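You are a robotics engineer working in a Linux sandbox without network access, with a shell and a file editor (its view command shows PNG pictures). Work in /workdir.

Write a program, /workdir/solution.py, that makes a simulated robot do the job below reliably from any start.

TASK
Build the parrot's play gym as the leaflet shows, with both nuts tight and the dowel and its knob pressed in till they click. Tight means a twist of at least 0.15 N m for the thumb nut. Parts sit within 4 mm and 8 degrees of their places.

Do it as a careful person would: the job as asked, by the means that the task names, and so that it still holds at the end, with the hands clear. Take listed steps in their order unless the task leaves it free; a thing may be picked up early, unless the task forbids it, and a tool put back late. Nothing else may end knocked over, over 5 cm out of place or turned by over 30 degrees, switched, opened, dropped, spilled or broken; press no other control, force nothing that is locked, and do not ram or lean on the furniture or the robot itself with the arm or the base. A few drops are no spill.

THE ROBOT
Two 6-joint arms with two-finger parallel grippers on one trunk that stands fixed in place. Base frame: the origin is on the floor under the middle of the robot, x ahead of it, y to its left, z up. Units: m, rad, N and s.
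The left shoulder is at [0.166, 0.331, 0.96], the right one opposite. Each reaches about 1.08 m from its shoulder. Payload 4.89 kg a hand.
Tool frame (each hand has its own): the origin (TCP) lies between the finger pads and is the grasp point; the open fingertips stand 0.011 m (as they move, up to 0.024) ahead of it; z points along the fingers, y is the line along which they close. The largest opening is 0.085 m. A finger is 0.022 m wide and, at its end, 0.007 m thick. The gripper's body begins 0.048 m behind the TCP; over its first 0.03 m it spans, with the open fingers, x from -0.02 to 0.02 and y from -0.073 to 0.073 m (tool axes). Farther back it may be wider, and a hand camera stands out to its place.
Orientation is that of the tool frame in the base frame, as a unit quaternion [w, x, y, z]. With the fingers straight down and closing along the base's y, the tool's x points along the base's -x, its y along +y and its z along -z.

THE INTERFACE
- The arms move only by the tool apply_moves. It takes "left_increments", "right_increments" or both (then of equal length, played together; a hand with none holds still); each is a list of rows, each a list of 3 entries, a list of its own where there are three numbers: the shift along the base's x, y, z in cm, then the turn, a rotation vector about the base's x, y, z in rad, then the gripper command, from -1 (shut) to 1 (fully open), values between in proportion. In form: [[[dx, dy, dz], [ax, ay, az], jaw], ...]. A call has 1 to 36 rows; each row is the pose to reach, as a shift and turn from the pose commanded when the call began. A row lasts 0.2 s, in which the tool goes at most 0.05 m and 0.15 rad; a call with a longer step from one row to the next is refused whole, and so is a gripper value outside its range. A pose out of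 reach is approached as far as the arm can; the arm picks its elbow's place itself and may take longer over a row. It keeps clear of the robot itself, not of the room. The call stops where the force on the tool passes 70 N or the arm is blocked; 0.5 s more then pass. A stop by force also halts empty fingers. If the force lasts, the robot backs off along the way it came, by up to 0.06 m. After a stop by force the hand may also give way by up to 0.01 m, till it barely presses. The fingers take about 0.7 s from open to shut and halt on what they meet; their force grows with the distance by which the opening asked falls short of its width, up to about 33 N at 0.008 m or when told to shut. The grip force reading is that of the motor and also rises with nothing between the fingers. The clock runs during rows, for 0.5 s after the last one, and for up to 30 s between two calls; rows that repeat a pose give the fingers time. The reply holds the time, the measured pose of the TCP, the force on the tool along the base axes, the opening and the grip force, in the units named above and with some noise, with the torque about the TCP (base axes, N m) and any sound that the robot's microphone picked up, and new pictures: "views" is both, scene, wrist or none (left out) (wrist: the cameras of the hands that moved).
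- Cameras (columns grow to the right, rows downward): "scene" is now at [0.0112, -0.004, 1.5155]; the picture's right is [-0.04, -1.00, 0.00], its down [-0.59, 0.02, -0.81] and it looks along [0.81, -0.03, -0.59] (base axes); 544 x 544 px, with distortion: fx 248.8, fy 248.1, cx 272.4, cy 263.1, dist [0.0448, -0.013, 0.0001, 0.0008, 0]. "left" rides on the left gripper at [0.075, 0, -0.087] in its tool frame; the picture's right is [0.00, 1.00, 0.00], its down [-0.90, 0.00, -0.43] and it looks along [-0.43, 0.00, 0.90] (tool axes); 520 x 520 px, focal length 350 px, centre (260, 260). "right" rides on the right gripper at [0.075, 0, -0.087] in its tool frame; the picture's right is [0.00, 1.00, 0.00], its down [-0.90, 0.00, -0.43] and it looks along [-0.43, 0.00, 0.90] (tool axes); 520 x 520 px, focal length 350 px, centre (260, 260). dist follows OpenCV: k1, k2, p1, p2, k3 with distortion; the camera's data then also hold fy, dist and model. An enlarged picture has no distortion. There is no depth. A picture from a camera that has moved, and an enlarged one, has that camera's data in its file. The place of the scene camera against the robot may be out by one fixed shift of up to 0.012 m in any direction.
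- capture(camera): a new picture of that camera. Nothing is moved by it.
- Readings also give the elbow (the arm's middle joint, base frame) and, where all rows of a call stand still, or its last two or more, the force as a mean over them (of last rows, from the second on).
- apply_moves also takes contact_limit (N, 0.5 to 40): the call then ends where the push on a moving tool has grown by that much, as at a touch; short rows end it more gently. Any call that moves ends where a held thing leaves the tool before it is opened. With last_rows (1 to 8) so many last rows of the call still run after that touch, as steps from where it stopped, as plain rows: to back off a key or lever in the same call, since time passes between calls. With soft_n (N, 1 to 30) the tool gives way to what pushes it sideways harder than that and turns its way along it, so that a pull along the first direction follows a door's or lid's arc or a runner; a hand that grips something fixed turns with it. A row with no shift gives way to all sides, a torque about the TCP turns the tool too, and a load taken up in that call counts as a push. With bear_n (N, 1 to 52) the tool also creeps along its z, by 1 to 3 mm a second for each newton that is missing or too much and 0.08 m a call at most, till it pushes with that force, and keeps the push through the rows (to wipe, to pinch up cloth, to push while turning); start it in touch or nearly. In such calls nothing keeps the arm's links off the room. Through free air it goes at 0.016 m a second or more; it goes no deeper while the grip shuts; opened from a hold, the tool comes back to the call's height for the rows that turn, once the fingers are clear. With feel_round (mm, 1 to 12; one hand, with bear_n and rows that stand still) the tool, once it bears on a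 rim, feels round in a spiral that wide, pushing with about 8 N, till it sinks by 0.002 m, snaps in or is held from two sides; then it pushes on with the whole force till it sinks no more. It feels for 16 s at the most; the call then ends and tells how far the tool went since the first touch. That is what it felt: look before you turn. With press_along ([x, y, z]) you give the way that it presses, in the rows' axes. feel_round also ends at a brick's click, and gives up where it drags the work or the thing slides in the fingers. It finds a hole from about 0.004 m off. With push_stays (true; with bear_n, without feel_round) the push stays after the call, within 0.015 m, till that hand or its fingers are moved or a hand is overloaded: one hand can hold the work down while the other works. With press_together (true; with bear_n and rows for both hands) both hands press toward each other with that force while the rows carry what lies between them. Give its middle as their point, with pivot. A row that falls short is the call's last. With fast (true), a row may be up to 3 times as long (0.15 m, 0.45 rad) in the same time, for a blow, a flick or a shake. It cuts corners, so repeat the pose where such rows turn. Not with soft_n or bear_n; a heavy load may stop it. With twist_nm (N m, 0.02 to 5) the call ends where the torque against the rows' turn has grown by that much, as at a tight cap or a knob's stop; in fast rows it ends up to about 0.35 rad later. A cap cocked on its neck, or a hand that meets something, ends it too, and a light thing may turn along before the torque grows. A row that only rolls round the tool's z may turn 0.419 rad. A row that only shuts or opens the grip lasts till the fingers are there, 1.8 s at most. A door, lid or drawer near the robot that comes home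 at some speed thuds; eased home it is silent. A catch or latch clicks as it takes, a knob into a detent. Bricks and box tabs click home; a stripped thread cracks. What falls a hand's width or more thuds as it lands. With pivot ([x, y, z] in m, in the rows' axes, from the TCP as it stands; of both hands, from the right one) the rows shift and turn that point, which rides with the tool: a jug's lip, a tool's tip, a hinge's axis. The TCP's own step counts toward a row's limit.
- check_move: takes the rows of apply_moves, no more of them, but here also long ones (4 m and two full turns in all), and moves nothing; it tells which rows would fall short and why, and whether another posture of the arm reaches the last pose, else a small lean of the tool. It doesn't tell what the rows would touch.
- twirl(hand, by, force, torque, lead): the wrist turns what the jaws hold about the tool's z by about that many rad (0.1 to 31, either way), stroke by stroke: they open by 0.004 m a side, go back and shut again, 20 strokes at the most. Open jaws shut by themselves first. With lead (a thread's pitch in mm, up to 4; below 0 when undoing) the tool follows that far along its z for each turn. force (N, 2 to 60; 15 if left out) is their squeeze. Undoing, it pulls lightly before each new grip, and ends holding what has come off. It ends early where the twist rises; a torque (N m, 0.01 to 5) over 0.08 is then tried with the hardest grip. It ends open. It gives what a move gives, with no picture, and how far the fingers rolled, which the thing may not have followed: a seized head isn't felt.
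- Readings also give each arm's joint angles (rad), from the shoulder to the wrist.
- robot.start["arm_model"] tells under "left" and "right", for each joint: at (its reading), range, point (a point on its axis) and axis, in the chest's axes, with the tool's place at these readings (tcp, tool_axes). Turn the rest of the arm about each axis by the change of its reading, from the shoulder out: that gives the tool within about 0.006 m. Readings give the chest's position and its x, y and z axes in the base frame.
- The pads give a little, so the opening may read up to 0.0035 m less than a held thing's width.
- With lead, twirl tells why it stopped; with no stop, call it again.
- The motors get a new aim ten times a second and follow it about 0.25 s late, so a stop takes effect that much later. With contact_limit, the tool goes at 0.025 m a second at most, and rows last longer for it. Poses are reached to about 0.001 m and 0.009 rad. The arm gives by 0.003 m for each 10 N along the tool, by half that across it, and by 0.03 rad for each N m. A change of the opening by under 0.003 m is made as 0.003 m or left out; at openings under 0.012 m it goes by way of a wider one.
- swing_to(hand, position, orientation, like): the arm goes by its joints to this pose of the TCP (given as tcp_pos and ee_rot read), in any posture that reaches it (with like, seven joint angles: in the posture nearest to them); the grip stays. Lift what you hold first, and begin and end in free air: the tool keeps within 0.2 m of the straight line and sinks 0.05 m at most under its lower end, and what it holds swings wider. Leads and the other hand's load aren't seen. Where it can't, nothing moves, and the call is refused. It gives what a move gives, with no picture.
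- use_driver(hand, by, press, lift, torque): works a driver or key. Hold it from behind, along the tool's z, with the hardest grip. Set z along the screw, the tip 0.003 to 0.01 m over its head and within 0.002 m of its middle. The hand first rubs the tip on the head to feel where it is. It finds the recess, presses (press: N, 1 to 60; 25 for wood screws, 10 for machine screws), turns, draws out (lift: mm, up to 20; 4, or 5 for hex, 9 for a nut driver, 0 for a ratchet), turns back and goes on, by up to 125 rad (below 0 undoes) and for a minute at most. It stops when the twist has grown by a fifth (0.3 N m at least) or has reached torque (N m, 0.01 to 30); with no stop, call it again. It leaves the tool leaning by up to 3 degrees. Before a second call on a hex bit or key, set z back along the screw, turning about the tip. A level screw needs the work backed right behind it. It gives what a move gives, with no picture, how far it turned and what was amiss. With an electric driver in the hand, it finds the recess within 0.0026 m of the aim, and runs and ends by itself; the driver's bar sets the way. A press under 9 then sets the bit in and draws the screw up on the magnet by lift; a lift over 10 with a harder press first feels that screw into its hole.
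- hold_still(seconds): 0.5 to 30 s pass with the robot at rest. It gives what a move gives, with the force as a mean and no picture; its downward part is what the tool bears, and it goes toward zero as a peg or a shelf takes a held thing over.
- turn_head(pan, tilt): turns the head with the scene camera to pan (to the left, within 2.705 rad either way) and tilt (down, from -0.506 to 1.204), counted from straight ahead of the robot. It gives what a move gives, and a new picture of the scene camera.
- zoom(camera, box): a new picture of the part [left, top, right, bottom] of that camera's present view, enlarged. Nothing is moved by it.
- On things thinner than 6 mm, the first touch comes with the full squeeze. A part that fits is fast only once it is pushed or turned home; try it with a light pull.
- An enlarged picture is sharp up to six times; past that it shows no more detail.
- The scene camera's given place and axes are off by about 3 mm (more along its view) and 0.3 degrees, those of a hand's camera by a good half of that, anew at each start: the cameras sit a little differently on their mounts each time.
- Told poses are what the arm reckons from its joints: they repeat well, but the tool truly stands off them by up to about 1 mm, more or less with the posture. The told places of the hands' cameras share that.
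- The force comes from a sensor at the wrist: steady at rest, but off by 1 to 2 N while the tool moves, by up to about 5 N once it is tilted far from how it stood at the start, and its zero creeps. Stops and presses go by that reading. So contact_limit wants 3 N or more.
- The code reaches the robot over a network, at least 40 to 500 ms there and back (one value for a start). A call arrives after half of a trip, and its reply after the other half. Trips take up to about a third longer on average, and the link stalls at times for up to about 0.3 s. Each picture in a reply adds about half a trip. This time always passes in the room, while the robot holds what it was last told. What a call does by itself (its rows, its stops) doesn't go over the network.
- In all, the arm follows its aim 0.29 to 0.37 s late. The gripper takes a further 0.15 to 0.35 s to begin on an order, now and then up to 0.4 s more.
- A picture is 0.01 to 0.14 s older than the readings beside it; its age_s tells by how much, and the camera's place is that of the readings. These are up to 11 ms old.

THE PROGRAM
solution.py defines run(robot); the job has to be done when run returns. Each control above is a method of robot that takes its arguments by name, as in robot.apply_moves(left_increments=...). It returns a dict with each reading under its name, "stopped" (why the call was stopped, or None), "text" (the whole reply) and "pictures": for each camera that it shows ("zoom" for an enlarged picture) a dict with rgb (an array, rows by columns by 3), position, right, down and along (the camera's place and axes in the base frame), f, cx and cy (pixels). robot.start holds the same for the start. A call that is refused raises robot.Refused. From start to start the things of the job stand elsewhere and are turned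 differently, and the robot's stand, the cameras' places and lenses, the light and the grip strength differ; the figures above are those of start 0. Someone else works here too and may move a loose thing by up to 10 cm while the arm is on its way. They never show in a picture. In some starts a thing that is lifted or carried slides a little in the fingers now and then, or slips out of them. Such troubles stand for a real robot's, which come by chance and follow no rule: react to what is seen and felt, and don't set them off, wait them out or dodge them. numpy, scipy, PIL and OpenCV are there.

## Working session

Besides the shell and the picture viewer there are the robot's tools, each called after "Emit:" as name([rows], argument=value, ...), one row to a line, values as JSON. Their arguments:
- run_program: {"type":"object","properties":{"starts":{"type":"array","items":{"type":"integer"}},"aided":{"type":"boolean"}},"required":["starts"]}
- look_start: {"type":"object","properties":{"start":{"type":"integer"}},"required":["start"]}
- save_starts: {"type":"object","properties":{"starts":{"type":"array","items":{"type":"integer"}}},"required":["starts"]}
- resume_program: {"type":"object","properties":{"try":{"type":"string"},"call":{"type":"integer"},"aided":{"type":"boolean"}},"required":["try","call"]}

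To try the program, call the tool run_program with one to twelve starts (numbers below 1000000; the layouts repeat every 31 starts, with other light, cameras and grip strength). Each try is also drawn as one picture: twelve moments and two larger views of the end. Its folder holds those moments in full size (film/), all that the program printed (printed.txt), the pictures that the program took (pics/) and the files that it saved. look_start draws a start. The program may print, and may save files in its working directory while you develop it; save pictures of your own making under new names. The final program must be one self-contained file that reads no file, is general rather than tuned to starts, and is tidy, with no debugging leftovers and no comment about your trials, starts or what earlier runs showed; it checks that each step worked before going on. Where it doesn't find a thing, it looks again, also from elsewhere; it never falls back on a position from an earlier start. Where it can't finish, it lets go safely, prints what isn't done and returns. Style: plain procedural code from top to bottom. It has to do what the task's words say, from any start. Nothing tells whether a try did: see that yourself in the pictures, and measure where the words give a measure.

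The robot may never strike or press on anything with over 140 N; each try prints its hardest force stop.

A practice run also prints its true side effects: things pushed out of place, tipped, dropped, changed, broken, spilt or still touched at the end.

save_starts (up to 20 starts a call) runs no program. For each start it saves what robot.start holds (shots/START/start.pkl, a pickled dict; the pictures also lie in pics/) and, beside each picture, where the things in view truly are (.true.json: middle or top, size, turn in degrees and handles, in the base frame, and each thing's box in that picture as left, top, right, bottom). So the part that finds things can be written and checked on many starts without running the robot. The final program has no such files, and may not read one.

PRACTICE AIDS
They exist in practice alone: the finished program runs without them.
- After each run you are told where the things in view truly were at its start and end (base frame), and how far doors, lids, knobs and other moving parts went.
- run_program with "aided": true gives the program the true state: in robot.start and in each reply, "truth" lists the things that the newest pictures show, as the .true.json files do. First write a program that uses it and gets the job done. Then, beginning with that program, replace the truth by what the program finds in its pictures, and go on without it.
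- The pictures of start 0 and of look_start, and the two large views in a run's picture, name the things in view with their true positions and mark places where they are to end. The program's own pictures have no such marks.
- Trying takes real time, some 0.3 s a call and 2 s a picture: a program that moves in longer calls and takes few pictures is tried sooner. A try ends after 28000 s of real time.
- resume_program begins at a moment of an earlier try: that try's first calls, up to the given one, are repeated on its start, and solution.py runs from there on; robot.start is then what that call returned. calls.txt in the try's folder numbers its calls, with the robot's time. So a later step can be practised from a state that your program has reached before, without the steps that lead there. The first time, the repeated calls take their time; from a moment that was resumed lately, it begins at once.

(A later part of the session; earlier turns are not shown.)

View /workdir/dev/a.png

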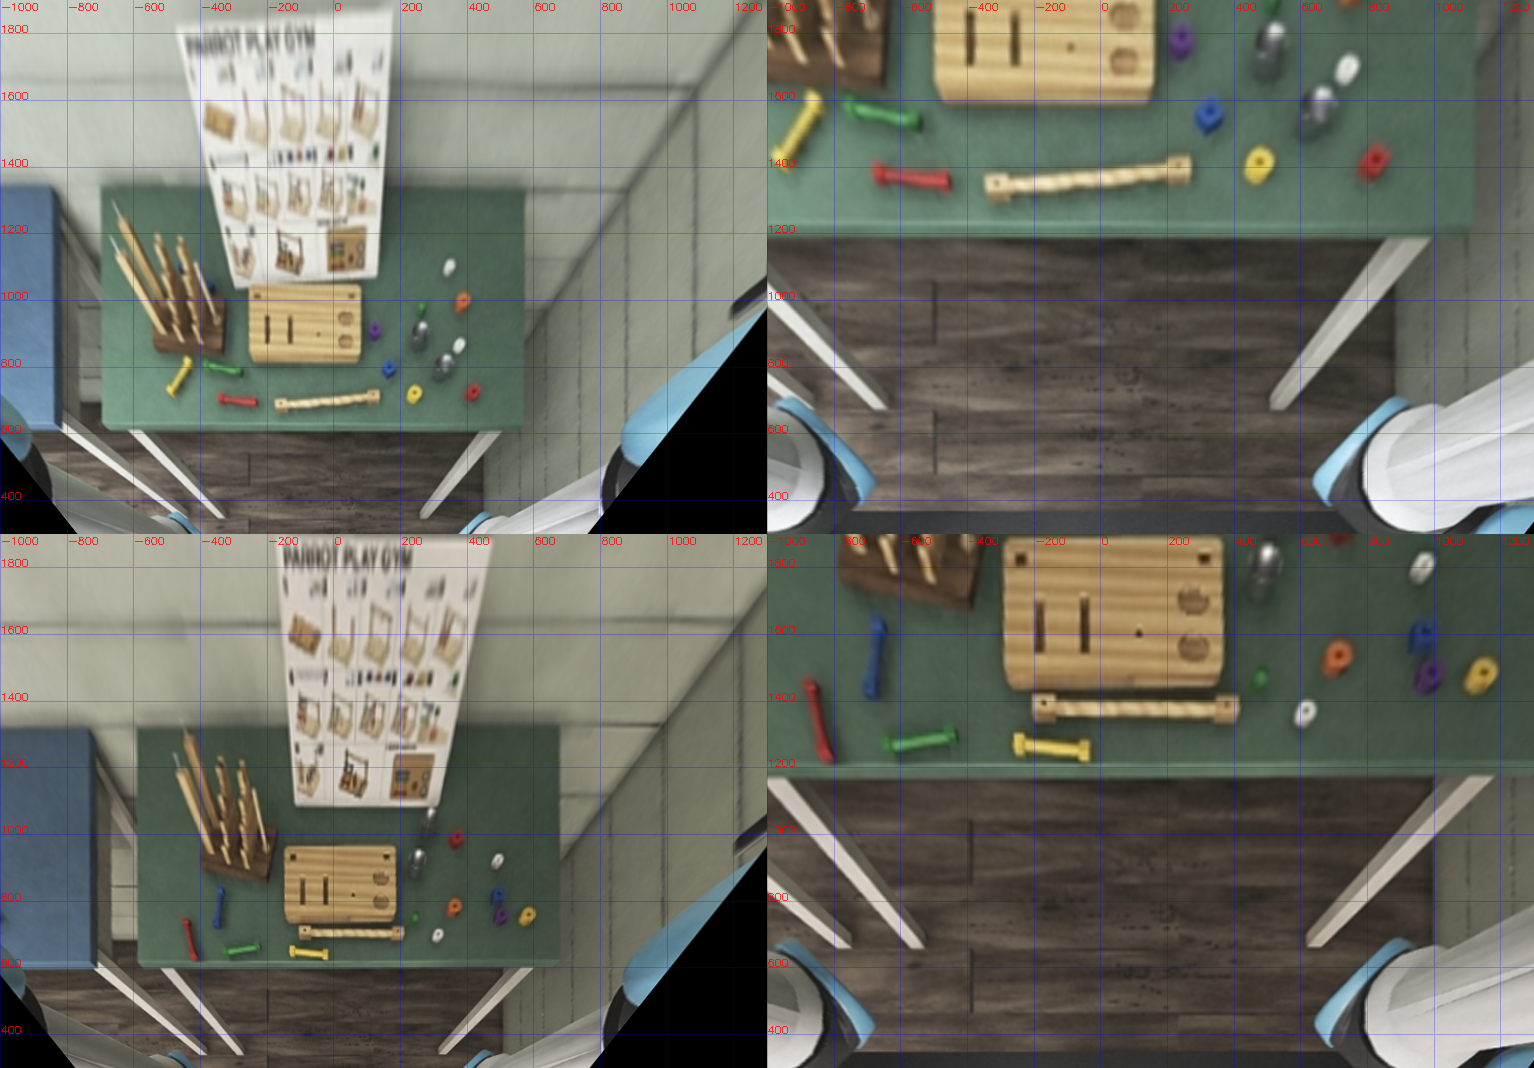

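```bash
cd /workdir && ls -la . src dev runs && cat src/00_head.py src/10_geometry.py src/20_parts.py
```

```text
.:
total 40
drwxr-xr-x  8 agent agent 4096 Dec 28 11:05 .
drwxr-xr-x 22 root  root  4096 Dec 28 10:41 ..
drwxr-xr-x  2 agent agent 4096 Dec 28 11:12 dev
drwxr-xr-x  2 agent agent 4096 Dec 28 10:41 pics
drwxr-xr-x 17 agent agent 4096 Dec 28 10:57 runs
drwxr-xr-x 22 agent agent 4096 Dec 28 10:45 shots
-rw-r--r--  1 agent agent 6330 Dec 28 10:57 solution.py
drwxr-xr-x  2 agent agent 4096 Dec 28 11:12 src
drwxr-xr-x  3 agent agent 4096 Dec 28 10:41 start0

dev:
total 6664
drwxr-xr-x 2 agent agent    4096 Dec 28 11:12 .
drwxr-xr-x 8 agent agent    4096 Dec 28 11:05 ..
-rw-r--r-- 1 agent agent 1962559 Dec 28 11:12 a.png
-rw-r--r-- 1 agent agent 1240410 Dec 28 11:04 b.png
-rw-r--r-- 1 agent agent     619 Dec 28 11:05 cal1.pkl
-rw-r--r-- 1 agent agent     824 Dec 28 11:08 col1.py
-rw-r--r-- 1 agent agent    2174 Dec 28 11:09 col2.py
-rw-r--r-- 1 agent agent     821 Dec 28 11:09 fing.py
-rw-r--r-- 1 agent agent     550 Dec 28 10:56 g1.py
-rw-r--r-- 1 agent agent     726 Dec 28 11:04 g2.py
-rw-r--r-- 1 agent agent    5241 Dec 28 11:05 geofit.py
-rw-r--r-- 1 agent agent    4226 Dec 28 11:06 geofit2.py
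-rw-r--r-- 1 agent agent     215 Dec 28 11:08 head.py
-rw-r--r-- 1 agent agent    4091 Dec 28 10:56 lib0.py
-rw-r--r-- 1 agent agent 3537313 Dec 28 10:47 m1.png
-rw-r--r-- 1 agent agent     848 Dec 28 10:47 m1.py
-rw-r--r-- 1 agent agent     393 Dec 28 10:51 m2.py
-rw-r--r-- 1 agent agent     709 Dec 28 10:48 mont.py
-rw-r--r-- 1 agent agent     343 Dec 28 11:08 truth.py
-rw-r--r-- 1 agent agent     429 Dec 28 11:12 wall.py

runs:
total 68
drwxr-xr-x 17 agent agent 4096 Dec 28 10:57 .
drwxr-xr-x  8 agent agent 4096 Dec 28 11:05 ..
drwxr-xr-x  3 agent agent 4096 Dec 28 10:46 002_start1
drwxr-xr-x  4 agent agent 4096 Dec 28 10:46 003_start1
drwxr-xr-x  4 agent agent 4096 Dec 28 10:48 004_start1
drwxr-xr-x  4 agent agent 4096 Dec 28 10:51 005_start0
drwxr-xr-x  4 agent agent 4096 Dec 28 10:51 005_start10
drwxr-xr-x  4 agent agent 4096 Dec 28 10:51 005_start2
drwxr-xr-x  4 agent agent 4096 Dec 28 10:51 005_start3
drwxr-xr-x  4 agent agent 4096 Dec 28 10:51 005_start4
drwxr-xr-x  4 agent agent 4096 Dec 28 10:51 005_start5
drwxr-xr-x  4 agent agent 4096 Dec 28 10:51 005_start6
drwxr-xr-x  4 agent agent 4096 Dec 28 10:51 005_start7
drwxr-xr-x  4 agent agent 4096 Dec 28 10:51 005_start8
drwxr-xr-x  4 agent agent 4096 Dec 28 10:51 005_start9
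drwxr-xr-x  4 agent agent 4096 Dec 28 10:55 006_start6
drwxr-xr-x  4 agent agent 4096 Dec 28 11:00 007_start1

src:
total 68
drwxr-xr-x 2 agent agent  4096 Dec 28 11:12 .
drwxr-xr-x 8 agent agent  4096 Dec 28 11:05 ..
-rw-r--r-- 1 agent agent   919 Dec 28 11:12 00_head.py
-rw-r--r-- 1 agent agent  6445 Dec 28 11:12 10_geometry.py
-rw-r--r-- 1 agent agent  4920 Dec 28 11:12 20_parts.py
-rw-r--r-- 1 agent agent  9201 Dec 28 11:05 30_vision.py
-rw-r--r-- 1 agent agent   121 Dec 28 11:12 35_const.py
-rw-r--r-- 1 agent agent 11070 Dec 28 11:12 40_motion.py
-rw-r--r-- 1 agent agent  8440 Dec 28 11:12 50_finding.py
"""Builds the parrot's play gym as its leaflet shows.

Every part has a shape model that is fitted to the edges in the pictures: to find it, to see how it
sits in the fingers, and to check it once it is built in. Grips and routes are chosen by reach and
by clearance from everything that has been seen.
"""
import functools
import itertools

import cv2
import numpy as np
from scipy.spatial import ConvexHull
from scipy.spatial.transform import Rotation

MM = 0.001
FULL_OPENING = 0.085
HANDS = ("left", "right")
X, Y, Z = np.eye(3)
MOVES = np.eye(6)                    # shifts along x, y, z, then turns about them
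FLAT_MOVES = MOVES[[0, 1, 5]]

JOB = {}                             # the robot, its newest readings and its calibration
THINGS = {}                          # what is known of each thing, by name


class Mishap(Exception):
    """A step went wrong in a way that looking and trying again may mend."""


# ---------------------------------------------------------------- poses and solids

def unit(v):
    v = np.asarray(v, float)
    return v / np.maximum(np.linalg.norm(v, axis=-1, keepdims=True), 1e-12)


def pose(xyz=(0, 0, 0), turn=(0, 0, 0)):
    """A 4x4 pose from a place and a rotation vector."""
    T = np.eye(4)
    T[:3, :3] = Rotation.from_rotvec(turn).as_matrix()
    T[:3, 3] = xyz
    return T


def spin(axis, degrees):
    return pose(turn=np.radians(degrees) * np.asarray(axis, float))


def inverse(T):
    out = np.eye(4)
    out[:3, :3] = T[:3, :3].T
    out[:3, 3] = -T[:3, :3].T @ T[:3, 3]
    return out


def apply(T, points):
    return np.asarray(points, float) @ T[:3, :3].T + T[:3, 3]


def shifted(T, shift):
    return pose(shift) @ T


def turned(T, turn, about):
    """The pose T turned by a rotation vector about a point."""
    return pose(about, turn) @ pose(-np.asarray(about)) @ T


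def turn_between(A, B):
    return Rotation.from_matrix(B[:3, :3] @ A[:3, :3].T).as_rotvec()


def heading(T):
    return np.degrees(np.arctan2(T[1, 0], T[0, 0]))


def lean(T):
    return np.degrees(np.arccos(np.clip(T[2, 2], -1, 1)))


def box(x, y, z):
    return np.array(list(itertools.product(x, y, z)), float)


def lathe(profile, sides=32):
    """Corners of a round solid about z, from (radius, height) pairs."""
    a = np.arange(sides) * 2 * np.pi / sides
    return np.vstack([np.c_[r * np.cos(a), r * np.sin(a), np.full(sides, z)] for r, z in profile])


def rod_y(radius, y):
    return lathe([(radius, y[0]), (radius, y[1])])[:, [0, 2, 1]]


def slab(outline, span, order):
    """Corners of a flat outline drawn out over a span; order maps (a, b, span) to x, y, z."""
    return np.array([(a, b, c) for a, b in outline for c in span], float)[:, order]


def rounded(x, y, z, radius):
    """A box whose edges are rounded, as its core and the radius."""
    return box(*[(lo + radius, hi - radius) for lo, hi in (x, y, z)]), radius


def along(a, b, spacing):
    count = max(1, int(round(np.linalg.norm(b - a) / spacing)))
    return a + (b - a) * ((np.arange(count) + 0.5) / count)[:, None]


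def mouth(outline, z, chamfer, up=1):
    """Edge samples of a hole's mouth with this outline (anticlockwise, mm) in a face at height z."""
    rows, top = [], np.array([0, 0, up], float)
    ring = np.c_[outline, np.full(len(outline), z)]
    for a, b in zip(ring, np.roll(ring, -1, 0)):
        inward = np.cross([0, 0, 1], unit(b - a))
        slope = unit(top + inward)
        for p in along(a, b, 2.5):
            rows.append([*(p - chamfer * top), *unit(b - a), *slope, *slope, 0, 0, -1])
            rows.append([*(p - chamfer * inward), *unit(b - a), *top, *slope, 1, 0, -1])
    return rows


def circle(x, y, radius, sides=24):
    return lathe([(radius / np.cos(np.pi / sides), 0)], sides)[:, :2] + [x, y]


def oblong(x, y, dx, dy):
    return np.array([(x - dx, y - dy), (x + dx, y - dy), (x + dx, y + dy), (x - dx, y + dy)])


def depth_outside(shape, points):
    """For each point and each convex piece: how far the point lies outside (below 0: inside)."""
    return np.maximum.reduceat(points @ shape["planes"][:, :3].T + shape["planes"][:, 3],
                               shape["starts"], axis=1)


def make_shape(pieces, marks=(), spacing=2.5, mesh=5.0):
    """A shape made of convex pieces (corners in mm): its planes, edge samples and skin points."""
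    planes, starts, rows, skin, corners = [], [], list(marks), [], []
    for index, piece in enumerate(pieces):
        points, radius = piece if isinstance(piece, tuple) else (piece, 0.0)
        hull = ConvexHull(points)
        faces = hull.equations
        starts.append(sum(map(len, planes)))
        planes.append(np.unique(faces.round(5), axis=0) - [0, 0, 0, radius])
        corners.append(points + radius * np.sign(points - points.mean(0)))
        for f, triangle in enumerate(hull.simplices):
            a, b, c = corners[-1][triangle]
            steps = int(max(np.linalg.norm([b - a, c - a, c - b], axis=1)) / mesh) + 1
            i, j = np.triu_indices(steps + 1)
            skin.append(a + np.outer(i, b - a) / steps + np.outer(j - i, c - a) / steps)
            for k, g in enumerate(hull.neighbors[f]):
                bend = faces[f, :3] @ faces[g, :3]
                if g > f and bend < 0.99999:
                    a, b = points[np.delete(triangle, k)]
                    rows += [[*p, *unit(b - a), *faces[f, :3], *faces[g, :3], bend > 0.6, radius, index]
                             for p in along(a, b, spacing)]
    rows, skin = np.array(rows, float), np.vstack(skin)
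    skin = skin[np.unique(np.round(skin / (0.6 * mesh)), axis=0, return_index=True)[1]]
    shape = dict(planes=np.vstack(planes) * [1, 1, 1, MM], starts=np.array(starts),
                 corners=[c * MM for c in corners])
    owner = rows[:, 14].astype(int)
    buried = depth_outside(shape, (rows[:, :3] + rows[:, 13:14] * (rows[:, 6:9] + rows[:, 9:12])) * MM) < 0.2 * MM
    buried[np.arange(len(rows)), owner] = False
    rows = rows[~buried.any(1) | (owner < 0)]
    cloud = np.vstack(shape["corners"])
    middle, skin = (cloud.min(0) + cloud.max(0)) / 2, np.vstack([skin * MM, cloud])
    shape.update(points=rows[:, :3] * MM, tangent=rows[:, 3:6], face_a=rows[:, 6:9], face_b=rows[:, 9:12],
                 smooth=rows[:, 12] > 0, radius=rows[:, 13] * MM, owner=rows[:, 14].astype(int),
                 skin=skin, cores=np.array([c.mean(0) for c in shape["corners"]])[depth_outside(shape, skin).argmin(1)],
                 cloud=cloud, middle=middle, low=cloud.min(0), high=cloud.max(0),
                 size=np.linalg.norm(cloud - middle, axis=1).max())
    return shape


def hidden(shape, points, eye, owner=None, grow=0.0):
    """Which points the shape hides from the eye (all in the shape's own frame)."""
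    normals = shape["planes"][:, :3]
    height = points @ normals.T + shape["planes"][:, 3] - grow
    rate = (eye - points) @ normals.T
    rate[np.abs(rate) < 1e-12] = 1e-12
    cross = -height / rate
    enter = np.maximum.reduceat(np.where(rate < 0, cross, 0.0), shape["starts"], axis=1)
    leave = np.minimum.reduceat(np.where(rate > 0, cross, 1.0), shape["starts"], axis=1)
    blocked = np.maximum(enter, 0) < np.minimum(leave, 1)
    if owner is not None:
        blocked[(owner[:, None] == np.arange(blocked.shape[1])) | (owner[:, None] == -1) & (leave < 0.03)] = False
    return blocked.any(1)


# ---------------------------------------------------------------- the kit and the hand (mm)
# A part's frame has z up as it is built in, x towards the back of the gym and y to its left.

POST_HOLES = [(68, 135), (68, -135)]
LADDER_SLOTS = [(-27, 108), (-27, 42)]
DOWEL_HOLE = (-40, -38)
CUP_HOLES = [(6, -118), (-62, -118)]
BASE_TOP = 25
NOTCHES = [(-48 + 32 * k, 27 + 26 * k) for k in range(4)]
RACK_PLACES = {"post 1": (-35, 68), "post 2": (40, 68), "side 1": (0, 12), "side 2": (0, -42), "dowel": (0, -84)}
RACK_TOP = 21


def base_shape():
    arc = np.radians(np.arange(0, 91, 15))
    rim = [(sx * (84 + 16 * np.cos(a)), sy * (144 + 16 * np.sin(a))) for sx in (1, -1) for sy in (1, -1) for a in arc]
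    holes = ([oblong(x, y, 8.15, 8.15) for x, y in POST_HOLES] + [oblong(x, y, 40.25, 6.25) for x, y in LADDER_SLOTS]
             + [circle(*DOWEL_HOLE, 5.15)] + [circle(x, y, 22.5, 48) for x, y in CUP_HOLES])
    return make_shape([slab(rim, (0, BASE_TOP), [0, 1, 2])],
                      [row for hole in holes for row in mouth(hole, BASE_TOP, 1.4)], mesh=8)


def side_shape():
    pieces = [box((-40, 40), (-6, 6), (-12, 0))]
    for x, z in NOTCHES:
        pieces.append(box((x - 16, x + 16), (-6, 6), (0, z)))
        for s in (1, -1):
            tooth = [(x + s * a, z + b) for a, b in ((16, 0), (7.4, 0), (7.4, 11), (9.4, 13), (16, 13))]
            pieces.append(slab(tooth, (-6, 6), [0, 2, 1]))
    return make_shape(pieces)


def bored(piece, height):
    ring = circle(0, 0, 5.5)
    return make_shape([piece], mouth(ring, height, 1.3) + mouth(ring, 0, 1.3, -1), spacing=2)


def make_shapes():
    ends = (1, -1)
    bolt_holes = [row for s in ends for z, up in ((18, 1), (0, -1))
                  for row in mouth(circle(0, 135 * s, 3.8, 16), z, 0.05, up)]
    return {
        "base": base_shape(),
        "rack": make_shape([box((-75, 75), (-100, 100), (0, RACK_TOP))], mesh=8),
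        "post": make_shape([rounded((-11, 11), (-11, 11), (0, 150), 1.8), box((-8, 8), (-8, 8), (-16, 0)),
                            lathe([(2.9, 150), (2.9, 175), (1.9, 176)], 16)]),
        "perch": make_shape([rod_y(9, (-118, 118)) + [0, 0, 9]]
                            + [box((-12, 12), (118 * s, 152 * s), (0, 18)) for s in ends], bolt_holes),
        "nut": make_shape([lathe([(8, 0), (8, 5)]), lathe([(14, 5), (14, 16.2), (13.2, 17)])],
                          mouth(circle(0, 0, 3.3, 16), 17, 1.3) + mouth(circle(0, 0, 3.3, 16), 0, 1.3, -1)),
        "side": side_shape(),
        "rung": make_shape([rod_y(7, (-40.5, 40.5))]
                           + [rounded((-9.5, 9.5), sorted((40.5 * s, 56.5 * s)), (-9.5, 9.5), 3) for s in ends],
                           spacing=1.7),
        "dowel": make_shape([lathe([(11.2, 0), (11.2, 6)]), lathe([(5, 6), (5, 117.3), (3.5, 118.8)], 24),
                             lathe([(3.5, -14), (5, -12.5), (5, 0)], 24)]),
        "block": bored(box((-15.9, 15.9), (-15.9, 15.9), (0, 18)), 18),
        "hexagon": bored(lathe([(19.8, 0), (19.8, 18)], 6)[:, [1, 0, 2]], 18),
        "wheel": bored(lathe([(18.2, 0), (19, 0.8), (19, 15.2), (18.2, 16)], 48), 16),
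        "knob": make_shape([lathe([(12, 0), (12, 18), (9, 24), (4, 26)])], mouth(circle(0, 0, 5), 0, 1.3, -1), 2),
        "cup": make_shape([lathe([(21.4, 0), (21.9, 0.5), (21.9, 12)], 48), lathe([(21.9, 12), (25, 36)], 48)]),
    }


def reach_of_tips(opening):
    """How far (m) the fingertips stand ahead of the TCP at this opening."""
    return np.sqrt(0.0575 ** 2 - (0.037 - (FULL_OPENING - opening) / 2) ** 2) - 0.033


@functools.lru_cache(maxsize=None)
def hand_shapes(opening_mm, with_camera=True):
    """The two pads, and the rest of the hand with its camera, in the tool frame."""
    y, z = opening_mm / 2, reach_of_tips(opening_mm * MM) / MM
    pads, body = [], []
    for s in (1, -1):
        pads.append(box((-11, 11), (s * y, s * (y + 7)), (z - 37.5, z)))
        body.append(box((-9, 9), (s * (y + 7), s * (y + 13.5)), (z - 40, z - 6)))
        elbow = (60 + 0.17 * opening_mm, -66 - 0.22 * opening_mm)
        lower = slab([(y + 1, z - 38), (y + 14, z - 38), (y + 30, z - 42), (y + 34, z - 50)], (-14, 14), [2, 0, 1])
        upper = slab([(min(y + 1, 7), -78), (y + 1, z - 50), (36, -92), elbow, (elbow[0] - 8, elbow[1] - 8),
                      (y + 34, z - 50)], (-19.5, 19.5), [2, 0, 1])
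        body.append(np.vstack([lower, upper]) * [1, s, 1])
    camera = apply(spin([0, 1, 0], -25.5), box((-14, 14), (-16, 16), (-12, 12))) + [80, 0, -98]
    body += [slab([(-20, -47), (20, -47), (-41, -82), (41, -82), (-37, -101), (37, -101)], (-13, 13), [2, 0, 1]),
             lathe([(38, -100), (38, -150)], 12), box((-55, -30), (-20, 20), (-118, -83)), camera,
             slab([(36, -114), (36, -126), (72, -111), (68, -100)], (-7, 7), [0, 2, 1])]
    return make_shape(pads, spacing=50, mesh=5), make_shape(body if with_camera else body[:-2], spacing=50, mesh=10)
```

```bash
cd /workdir && cat src/30_vision.py src/35_const.py
```

```text
# ---------------------------------------------------------------- fitting shapes to pictures

def project(view, points):
    """Pixels and depths of points."""
    p = (np.asarray(points, float) - view["T"][:3, 3]) @ view["T"][:3, :3]
    depth = np.maximum(p[..., 2], 1e-3)
    return p[..., :2] / depth[..., None] * view["f"] + view["centre"], depth


def on_level(view, pixels, z):
    """Where the rays through these pixels meet the level z."""
    xy = (np.asarray(pixels, float) - view["centre"]) / view["f"]
    rays = np.concatenate([xy, np.ones_like(xy[..., :1])], -1) @ view["T"][:3, :3].T
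    return view["T"][:3, 3] + rays * ((z - view["T"][2, 3]) / np.minimum(rays[..., 2], -1e-3))[..., None]


def in_sight(view, points, others, margin=4):
    """Which points lie in the picture with none of the other solids before them."""
    pixels, _ = project(view, points)
    height, width = view["rgb"].shape[:2]
    seen = ((pixels > margin) & (pixels < [width - margin, height - margin])).all(1)
    eye = view["T"][:3, 3]
    for shape, T, grow in list(others) + view["before"]:
        middle = apply(T, shape["middle"])
        ray = points - eye
        share = np.clip(ray @ (middle - eye) / (ray * ray).sum(1), 0, 1)
        near = seen & (np.linalg.norm(eye + share[:, None] * ray - middle, axis=1) < shape["size"] + grow)
        if near.any():
            back = inverse(T)
            seen[near] = ~hidden(shape, apply(back, points[near]), apply(back, eye), grow=grow)
    return seen


def outline(shape, T, view, others=()):
    """The shape's edges as the view should show them: points, pixels, normals, and which are its rim."""
    eye = apply(inverse(T), view["T"][:3, 3])
    to_eye = unit(eye - shape["points"])
    front_a, front_b = [(shape[face] * to_eye).sum(1) for face in ("face_a", "face_b")]
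    rim = (front_a > 0) != (front_b > 0)
    keep = rim | (~shape["smooth"] & (np.minimum(front_a, front_b) > 0.12) & (shape["radius"] == 0))
    across = unit(np.cross(shape["tangent"], to_eye))
    across *= np.where((across * (shape["face_a"] + shape["face_b"])).sum(1) < 0, -1, 1)[:, None]
    keep &= np.abs((shape["tangent"] * to_eye).sum(1)) < 0.97
    points = (shape["points"] + shape["radius"][:, None] * across)[keep]
    clear = ~hidden(shape, points, eye, shape["owner"][keep], -0.1 * MM)
    points = apply(T, points)
    clear &= in_sight(view, points, others)
    points = points[clear]
    pixels, depth = project(view, points)
    run = unit(project(view, points + 1e-4 * shape["tangent"][keep][clear] @ T[:3, :3].T)[0] - pixels)
    return dict(points=points, pixels=pixels, normals=run[:, ::-1] * [1, -1], scale=view["f"] / depth,
                rim=(rim & (shape["owner"] >= 0))[keep][clear])


def contrast(change, colour):
    """A change of colour as it counts for an edge: shade counts less than hue."""
    level = np.linalg.norm(colour, axis=-1, keepdims=True) + 1e-3
    shade = (change * colour).sum(-1, keepdims=True) * colour / level ** 2
    return (0.5 * shade + 1.6 * (change - shade)) / (level + 40)


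def blurred(view, sigma):
    key = ("blur", max(0.7, round(sigma * 2) / 2))
    if key not in view:
        view[key] = cv2.GaussianBlur(view["rgb"].astype(np.float32), (0, 0), key[1])
    return view[key], key[1]


def edge_offsets(view, edges, reach):
    """For each edge sample: how far along its normal (m) the picture's edge lies, and how sure that is."""
    if not len(edges["points"]):
        return np.zeros(0), np.zeros(0)
    scale = np.median(edges["scale"])
    image, sigma = blurred(view, min(0.2 * reach * scale, 2.5))
    half = max(reach * scale, 2.0)
    steps = np.arange(-int(half * 2) - 3, int(half * 2) + 4) * 0.5
    line = edges["pixels"][:, None] + steps[None, :, None] * edges["normals"][:, None]
    side = (edges["normals"][:, ::-1] * [1, -1])[:, None] * max(1.0, 0.6 * MM * scale)
    profile = sum(cv2.remap(image, (line + k * side).astype(np.float32), None, cv2.INTER_LINEAR,
                            borderMode=cv2.BORDER_REPLICATE) for k in (-1, 0, 1)) / 3
    colour = profile.mean(1, keepdims=True)
    strength = np.linalg.norm(contrast(profile[:, 4:] - profile[:, :-4], colour), axis=2) * np.hypot(sigma, 1.3)
    left, mid, right = strength[:, :-2], strength[:, 1:-1], strength[:, 2:]
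    steps = steps[3:-3]
    worth = np.where((mid >= left) & (mid > right), mid, 0) * np.exp(-0.5 * (steps / half) ** 2)
    rows, best = np.arange(len(worth)), worth.argmax(1)
    a, b, c = left[rows, best], mid[rows, best], right[rows, best]
    offset = steps[best] + 0.25 * (a - c) / np.minimum(a - 2 * b + c, -1e-9)
    sure = np.clip((worth[rows, best] - 0.015) / 0.05, 0, 1)
    return np.where(sure > 0, offset, 0) / edges["scale"], sure


def pixel_rates(view, points, moves, about):
    """How the points' pixels run with each move (a shift and a turn about a point)."""
    start = project(view, points)[0]
    return np.stack([project(view, points + 1e-5 * (move[:3] + np.cross(move[3:], points - about)))[0] - start
                     for move in moves], -1) / 1e-5


def moved(T, moves, amounts, about):
    total = amounts @ moves
    return shifted(turned(T, total[3:], about), total[:3])


def refine(shape, T, views, moves, others=(), trust=None, reaches=(2.0, 1.2, 0.7, 0.5)):
    """Slide the shape along the moves till its edges lie on the pictures'.

    trust gives, for each move, how far (m or rad) the first pose is expected to be out.
    Returns the pose, the share of its edges that were found, and how many were looked for."""
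    about, amounts, start = apply(T, shape["middle"]), np.zeros(len(moves)), T
    trust = np.full(len(moves), 0.2) if trust is None else np.asarray(trust)
    for reach in reaches:
        rates, offsets, sure, slack = [], [], [], []
        for view in views:
            edges = outline(shape, T, view, others)
            found = edge_offsets(view, edges, reach * MM)
            rates.append(np.einsum("ni,nik->nk", edges["normals"] / edges["scale"][:, None],
                                   pixel_rates(view, edges["points"], moves, about)))
            offsets.append(found[0])
            sure.append(found[1] * np.where(edges["rim"], 1, 0.7))
            slack.append(np.maximum(0.35 * reach * MM, 0.7 / edges["scale"]))
        rates, offsets, sure, slack = map(np.concatenate, (rates, offsets, sure, slack))
        if len(offsets) < 8:
            return T, 0.0, len(offsets)
        step = np.zeros(len(moves))
        for _ in range(6):
            weight = sure / (1 + ((offsets - rates @ step) / slack) ** 2) ** 2 / (0.8 * MM) ** 2
            step = np.linalg.solve(rates.T @ (weight[:, None] * rates) + np.diag(trust ** -2.0),
                                   rates.T @ (weight * offsets) - amounts / trust ** 2)
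        amounts += step
        T = moved(start, moves, amounts, about)
    hits = (sure > 0.2) & (np.abs(offsets - rates @ step) < np.maximum(0.5 * MM, 1.5 * slack))
    return T, hits.mean(), len(hits)


def edge_maps(view, sigma):
    """How strongly each pixel looks like an edge, for eight directions."""
    key = ("edges", max(1.0, round(sigma * 2) / 2))
    if key not in view:
        image, fine = blurred(view, 0.5 * key[1])
        gx, gy = [contrast(cv2.Sobel(image, -1, k, 1 - k) / 4, image) * np.hypot(fine, 1.3) for k in (1, 0)]
        xx, xy, yy = (gx * gx).sum(2), (gx * gy).sum(2), (gy * gy).sum(2)
        angles = np.arange(8) * np.pi / 8
        power = [np.sqrt(np.abs(np.cos(a) ** 2 * xx + np.sin(2 * a) * xy + np.sin(a) ** 2 * yy)) for a in angles]
        view[key] = np.array([cv2.GaussianBlur(np.clip((power[k] - 1.5 * power[k - 4]) / 0.09, 0, 1)
                                               .astype(np.float32), (0, 0), 0.6 * key[1]) for k in range(8)])
    return view[key]


def search(shape, guesses, view, moves, spans, step, others=(), keep=3):
    """The best poses among the guesses, each tried on a grid of moves (spans and step in m)."""
    levers = [1.0 if np.any(move[:3]) else shape["size"] for move in moves]
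    axes = [np.arange(-np.ceil(s / step), np.ceil(s / step) + 1) * step / l for s, l in zip(spans, levers)]
    grid = np.stack(np.meshgrid(*axes, indexing="ij"), -1).reshape(-1, len(moves))
    results = []
    for T in guesses:
        edges = outline(shape, T, view, others)
        if len(edges["points"]) < 8:
            continue
        few = np.linspace(0, len(edges["points"]) - 1, min(len(edges["points"]), 160)).astype(int)
        about = apply(T, shape["middle"])
        maps = edge_maps(view, step * view["f"] / project(view, about)[1])
        rates = pixel_rates(view, edges["points"][few], moves, about).astype(np.float32)
        spots = (edges["pixels"][few, :, None] + 0.5 + rates @ grid.T.astype(np.float32)).astype(int)
        way = np.round(np.arctan2(*edges["normals"][few].T[::-1]) * 8 / np.pi).astype(int) % 8
        score = maps[way[:, None], spots[:, 1].clip(0, maps.shape[1] - 1),
                     spots[:, 0].clip(0, maps.shape[2] - 1)].sum(0) / (len(few) + 10)
        results.append((score.max(), moved(T, moves, grid[score.argmax()], about)))
    return [T for _, T in sorted(results, key=lambda r: -r[0])[:keep]]


MAX_STRETCH = 0.806                  # shoulder to wrist; the arm is straight at 0.817
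LINK_RADIUS = 0.055
PARKED = {}
```

```bash
cd /workdir && cat src/40_motion.py
```

```text
# ---------------------------------------------------------------- the arms

def call(action, **arguments):
    reply = getattr(JOB["robot"], action)(**arguments)
    if "left_tcp_pos" in reply:
        JOB["reading"] = reply
    return reply


def reading(hand, what):
    return np.array(JOB["reading"][f"{hand}_{what}"], float)


def tool(hand):
    w, x, y, z = reading(hand, "ee_rot")
    return pose(reading(hand, "tcp_pos"), Rotation.from_quat([x, y, z, w]).as_rotvec())


def pointing(xyz, yaw=0.0, pitch=0.0):
    """A tool pose with the fingers down, tipped forward by pitch and swung left by yaw (degrees)."""
    return pose(xyz) @ spin(Z, yaw) @ spin(Y, 180 - pitch)


def wrist_frame(hand, place, fingers):
    """For tool places and finger directions: the wrist's middle, the arm's plane and its fifth axis."""
    side = 1 if hand == "left" else -1
    wrist = place - 0.242 * fingers
    dx, dy = wrist[..., 0] - 0.06, wrist[..., 1] - 0.42 * side
    angle = np.arctan2(dy, dx) + side * np.arcsin(np.minimum(0.134 / np.hypot(dx, dy), 1))
    across = np.stack([-np.sin(angle), np.cos(angle), 0 * angle], -1)
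    return wrist, across, unit(np.cross(fingers, across))


def posture(hand, T):
    """How the arm stands at tool poses T: its stretch, its last joint and where its links lie."""
    side = 1 if hand == "left" else -1
    fingers, back = T[..., :3, 2], -T[..., :3, 0]
    wrist, across, fifth = wrist_frame(hand, T[..., :3, 3], fingers)
    shoulder, knuckle = np.array([0.06, 0.42 * side, 0.96]), wrist - 0.1 * fifth
    span = knuckle + 0.134 * side * across - shoulder
    stretch = np.linalg.norm(span, axis=-1)
    roll = np.arctan2((np.cross(fifth, back) * fingers).sum(-1), (fifth * back).sum(-1))
    on_span = (stretch ** 2 + 0.425 ** 2 - 0.392 ** 2) / (2 * stretch)
    elbow = (shoulder + unit(span) * on_span[..., None]
             + unit(np.cross(span, across)) * np.sqrt(np.maximum(0.425 ** 2 - on_span ** 2, 0))[..., None])
    forearm = unit(shoulder + span - elbow)
    fit = ((stretch > 0.24) & (np.abs((fingers * across).sum(-1)) < 0.88) & (np.abs(roll) < 2.97)
           & ((forearm * fifth).sum(-1) > -0.75) & ((forearm * fingers).sum(-1) > -0.6))
    return dict(stretch=np.where(fit, stretch, 9.0), roll=roll,
                chain=[wrist + 0.09 * fingers, wrist, knuckle, shoulder + span, elbow])


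def in_reach(hand, T):
    return posture(hand, T)["stretch"] < MAX_STRETCH


def rolled(hand, place, fingers, roll):
    """The tool pose with this place, finger direction and angle of the last joint."""
    fifth = wrist_frame(hand, place, fingers)[2]
    x = -(fifth * np.cos(roll) + np.cross(fingers, fifth) * np.sin(roll))
    return np.vstack([np.c_[x, np.cross(fingers, x), fingers, place], [0, 0, 0, 1]])


def gap_between(A, B):
    """The distance between two poses, in rows."""
    return max(np.linalg.norm(A[:3, 3] - B[:3, 3]) / 0.04, np.linalg.norm(turn_between(A, B)) / 0.13)


def line(A, B, step=0.04):
    """Poses on the straight way from A to B, A left out."""
    shift, turn = B[:3, 3] - A[:3, 3], turn_between(A, B)
    count = int(max(np.linalg.norm(shift) / step, gap_between(A, B))) + 1
    return [shifted(turned(A, turn * k / count, A[:3, 3]), shift * k / count) for k in range(1, count + 1)]


def sweep(hand, A, B):
    """Poses from A to B, A left out, with the last joint turning evenly and so within its range."""
    rolls = [posture(hand, T)["roll"] for T in (A, B)]
    count = int(max(gap_between(A, B), abs(rolls[1] - rolls[0]) / 0.13)) + 1
    while True:
        poses = [rolled(hand, A[:3, 3] * (1 - t) + B[:3, 3] * t, unit(A[:3, 2] * (1 - t) + B[:3, 2] * t),
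                        rolls[0] * (1 - t) + rolls[1] * t) for t in np.arange(1, count + 1) / count]
        worst = max(map(gap_between, [A] + poses, poses))
        if worst < 1.1 or count > 150:
            return poses
        count = int(count * worst) + 1


def held_by(hand):
    return next((name for name, thing in THINGS.items() if thing["hand"] == hand), None)


def check_hold(hand):
    """Bring the held thing's pose up to date; if it has left the fingers, say so."""
    name = held_by(hand)
    if name is None:
        return
    thing = THINGS[name]
    thing["T"] = tool(hand) @ thing["in_hand"]
    if reading(hand, "opening") < thing["width"] - 0.0045:
        thing.update(hand=None, last=thing["T"], T=None)
        JOB["jaw"][hand] = 0.0
        raise Mishap(f"the {name} has slipped out of the fingers")


def play(hand, poses, **options):
    """Run through tool poses; returns why the arm stopped early, or None."""
    jaw = float(np.clip(2 * JOB["jaw"][hand] / FULL_OPENING - 1, -1, 1))
    for first in range(0, len(poses), 35):
        aim, part = JOB["aim"][hand], poses[first:first + 35]
        rows = [[(100 * (T[:3, 3] - aim[:3, 3])).tolist(), turn_between(aim, T).tolist(), jaw] for T in part]
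        reply = call("apply_moves", **{hand + "_increments": rows}, **options)
        JOB["aim"][hand] = tool(hand) if reply["stopped"] else part[-1]
        check_hold(hand)
        if reply["stopped"]:
            return reply["stopped"]
    return None


def glide(hand, poses):
    """Run through poses in free air and come to rest at the last."""
    JOB["aim"][hand] = tool(hand)
    stopped = play(hand, poses + poses[-1:])
    if stopped:
        raise Mishap(f"the {hand} arm was stopped: {stopped}")


def go_straight(hand, T, step=0.02):
    glide(hand, line(tool(hand), T, step))


def set_jaw(hand, opening):
    JOB["jaw"][hand] = opening
    play(hand, [JOB["aim"][hand]])


# ---------------------------------------------------------------- clearance and routes

def solids(skip=()):
    """All that stands about, as (shape, pose, margin)."""
    return [(thing["shape"], thing["T"], 0.0) for name, thing in THINGS.items()
            if thing["T"] is not None and thing["hand"] is None and name not in skip]


def near_depth(shape, T, points, limit):
    """How far the nearest of the points lies outside the shape, up to a limit."""
    points = (points - T[:3, 3]) @ T[:3, :3]
    points = points[((points > shape["low"] - limit) & (points < shape["high"] + limit)).all(1)]
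    return min(limit, depth_outside(shape, points).min()) if len(points) else limit


def room(shape, T, others, limit):
    """The shape's clearance from the other solids, up to a limit."""
    skin, middle = apply(T, shape["skin"]), apply(T, shape["middle"])
    low, high = skin.min(0) - limit, skin.max(0) + limit
    for other, U, _ in others:
        if np.linalg.norm(apply(U, other["middle"]) - middle) < shape["size"] + other["size"] + limit:
            cloud = apply(U, other["cloud"])
            if (cloud.max(0) > low).all() and (cloud.min(0) < high).all():
                limit = near_depth(other, U, skin, limit)
                if limit > 0:
                    limit = near_depth(shape, T, apply(U, other["skin"]), limit)
                if limit <= 0:
                    break
    return limit


def link_balls(hand, T):
    chain = posture(hand, T)["chain"]
    return np.vstack([np.linspace(a, b, 8 if b is chain[-1] else 3) for a, b in zip(chain, chain[1:])])


def hand_room(hand, T, opening, others, limit=0.02, load=None):
    """The clearance of the arm, the hand and its load (shape, pose in the hand) at the tool pose T."""
    balls = link_balls(hand, T)
    other_hand = HANDS[hand == "left"]
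    other_arm = np.vstack([link_balls(other_hand, tool(other_hand)), tool(other_hand)[:3, 3]])
    limit = min(limit, balls[:, 2].min() - LINK_RADIUS - JOB["table"],
                balls[:, 1].min() - LINK_RADIUS - JOB["right end"],
                np.linalg.norm(balls[:, None] - other_arm, axis=2).min() - 3 * LINK_RADIUS)
    for shape, U, _ in others:
        if np.linalg.norm(balls - apply(U, shape["middle"]), axis=1).min() < shape["size"] + LINK_RADIUS + limit:
            limit = near_depth(shape, U, balls, limit + LINK_RADIUS) - LINK_RADIUS
    pads, body = hand_shapes(int(round(opening / MM)))
    for shape, U in [(pads, T), (body, T)] + ([(load[0], T @ load[1])] if load else []):
        if limit > 0:
            limit = room(shape, U, others, limit)
    return min(limit, apply(T, body["cloud"])[:, 2].min() - JOB["table"] + 2 * MM)


def drawn_in(hand, T):
    """The pose T, drawn towards the shoulder as far as its reach asks."""
    towards = unit([0.06 - T[0, 3], (0.42 if hand == "left" else -0.42) - T[1, 3], 0])
    for distance in np.arange(0, 0.3, 0.01):
        if posture(hand, shifted(T, towards * distance))["stretch"] < MAX_STRETCH - 0.01:
            return shifted(T, towards * distance)
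    return T


def route(hand, goal):
    """Poses that lead to the goal clear of all that is known, or None."""
    start, others, name = tool(hand), solids(), held_by(hand)
    load = (THINGS[name]["shape"], THINGS[name]["in_hand"]) if name else None
    opening = float(reading(hand, "opening"))

    def spare(T, limit):
        floor = [apply(T @ U, shape["cloud"])[:, 2].min() - JOB["table"]
                 for shape, U in [(hand_shapes(0)[0], np.eye(4))] + ([load] if load else [])]
        return min(hand_room(hand, T, opening, others, limit, load), *floor)

    ends = [(T[:3, 3], spare(T, 0.02) - 1.5 * MM) for T in (start, goal)]
    most = max(MAX_STRETCH + 0.005, posture(hand, start)["stretch"] + 0.002)

    def clear(poses):
        if posture(hand, np.array(poses))["stretch"].max() > most:
            return False
        dense = [T for A, B in zip([start] + poses, poses) for T in line(A, B, 0.015)]
        for k in np.argsort(np.arange(len(dense)) * 0.618 % 1):
            need = min(0.016, *[own + 0.1 * np.linalg.norm(dense[k][:3, 3] - end) for end, own in ends])
            if spare(dense[k], 0.017) < need:
                return False
        return True

    def raised(T, z):
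        return drawn_in(hand, shifted(T, Z * max(0.0, z - T[2, 3])))

    lowest = min(start[2, 3], goal[2, 3])
    plans = [[]] + [[raised(start, z), raised(goal, z)] for z in np.arange(lowest + 0.02, 1.22, 0.03)]
    luck = np.random.default_rng(0)
    for _ in range(80):
        a, b = [raised(shifted(T, luck.uniform([-0.12, -0.08, 0], [0.02, 0.08, 0])), T[2, 3] + luck.uniform(0, 0.25))
                for T in (start, goal)]
        middle = pointing((a[:3, 3] + b[:3, 3]) / 2 + luck.uniform([-0.2, -0.1, 0], [0, 0.1, 0.1]), 0, 20)
        plans.append([a, drawn_in(hand, middle), b] if luck.random() < 0.4 else [a, b])
    for plan in plans:
        stops = [start] + plan + [goal]
        poses = [T for A, B in zip(stops, stops[1:]) if gap_between(A, B) > 1e-3 or B is goal
                 for T in sweep(hand, A, B)]
        if clear(poses):
            return poses
    return None


def travel(hand, goal):
    if goal is not PARKED[hand]:
        park(HANDS[hand == "left"])
    poses = route(hand, goal)
    if poses is None:
        raise Mishap(f"the {hand} arm finds no clear way")
    glide(hand, poses)


def park(hand):
    if gap_between(tool(hand), PARKED[hand]) > 0.5:
        travel(hand, PARKED[hand])
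```

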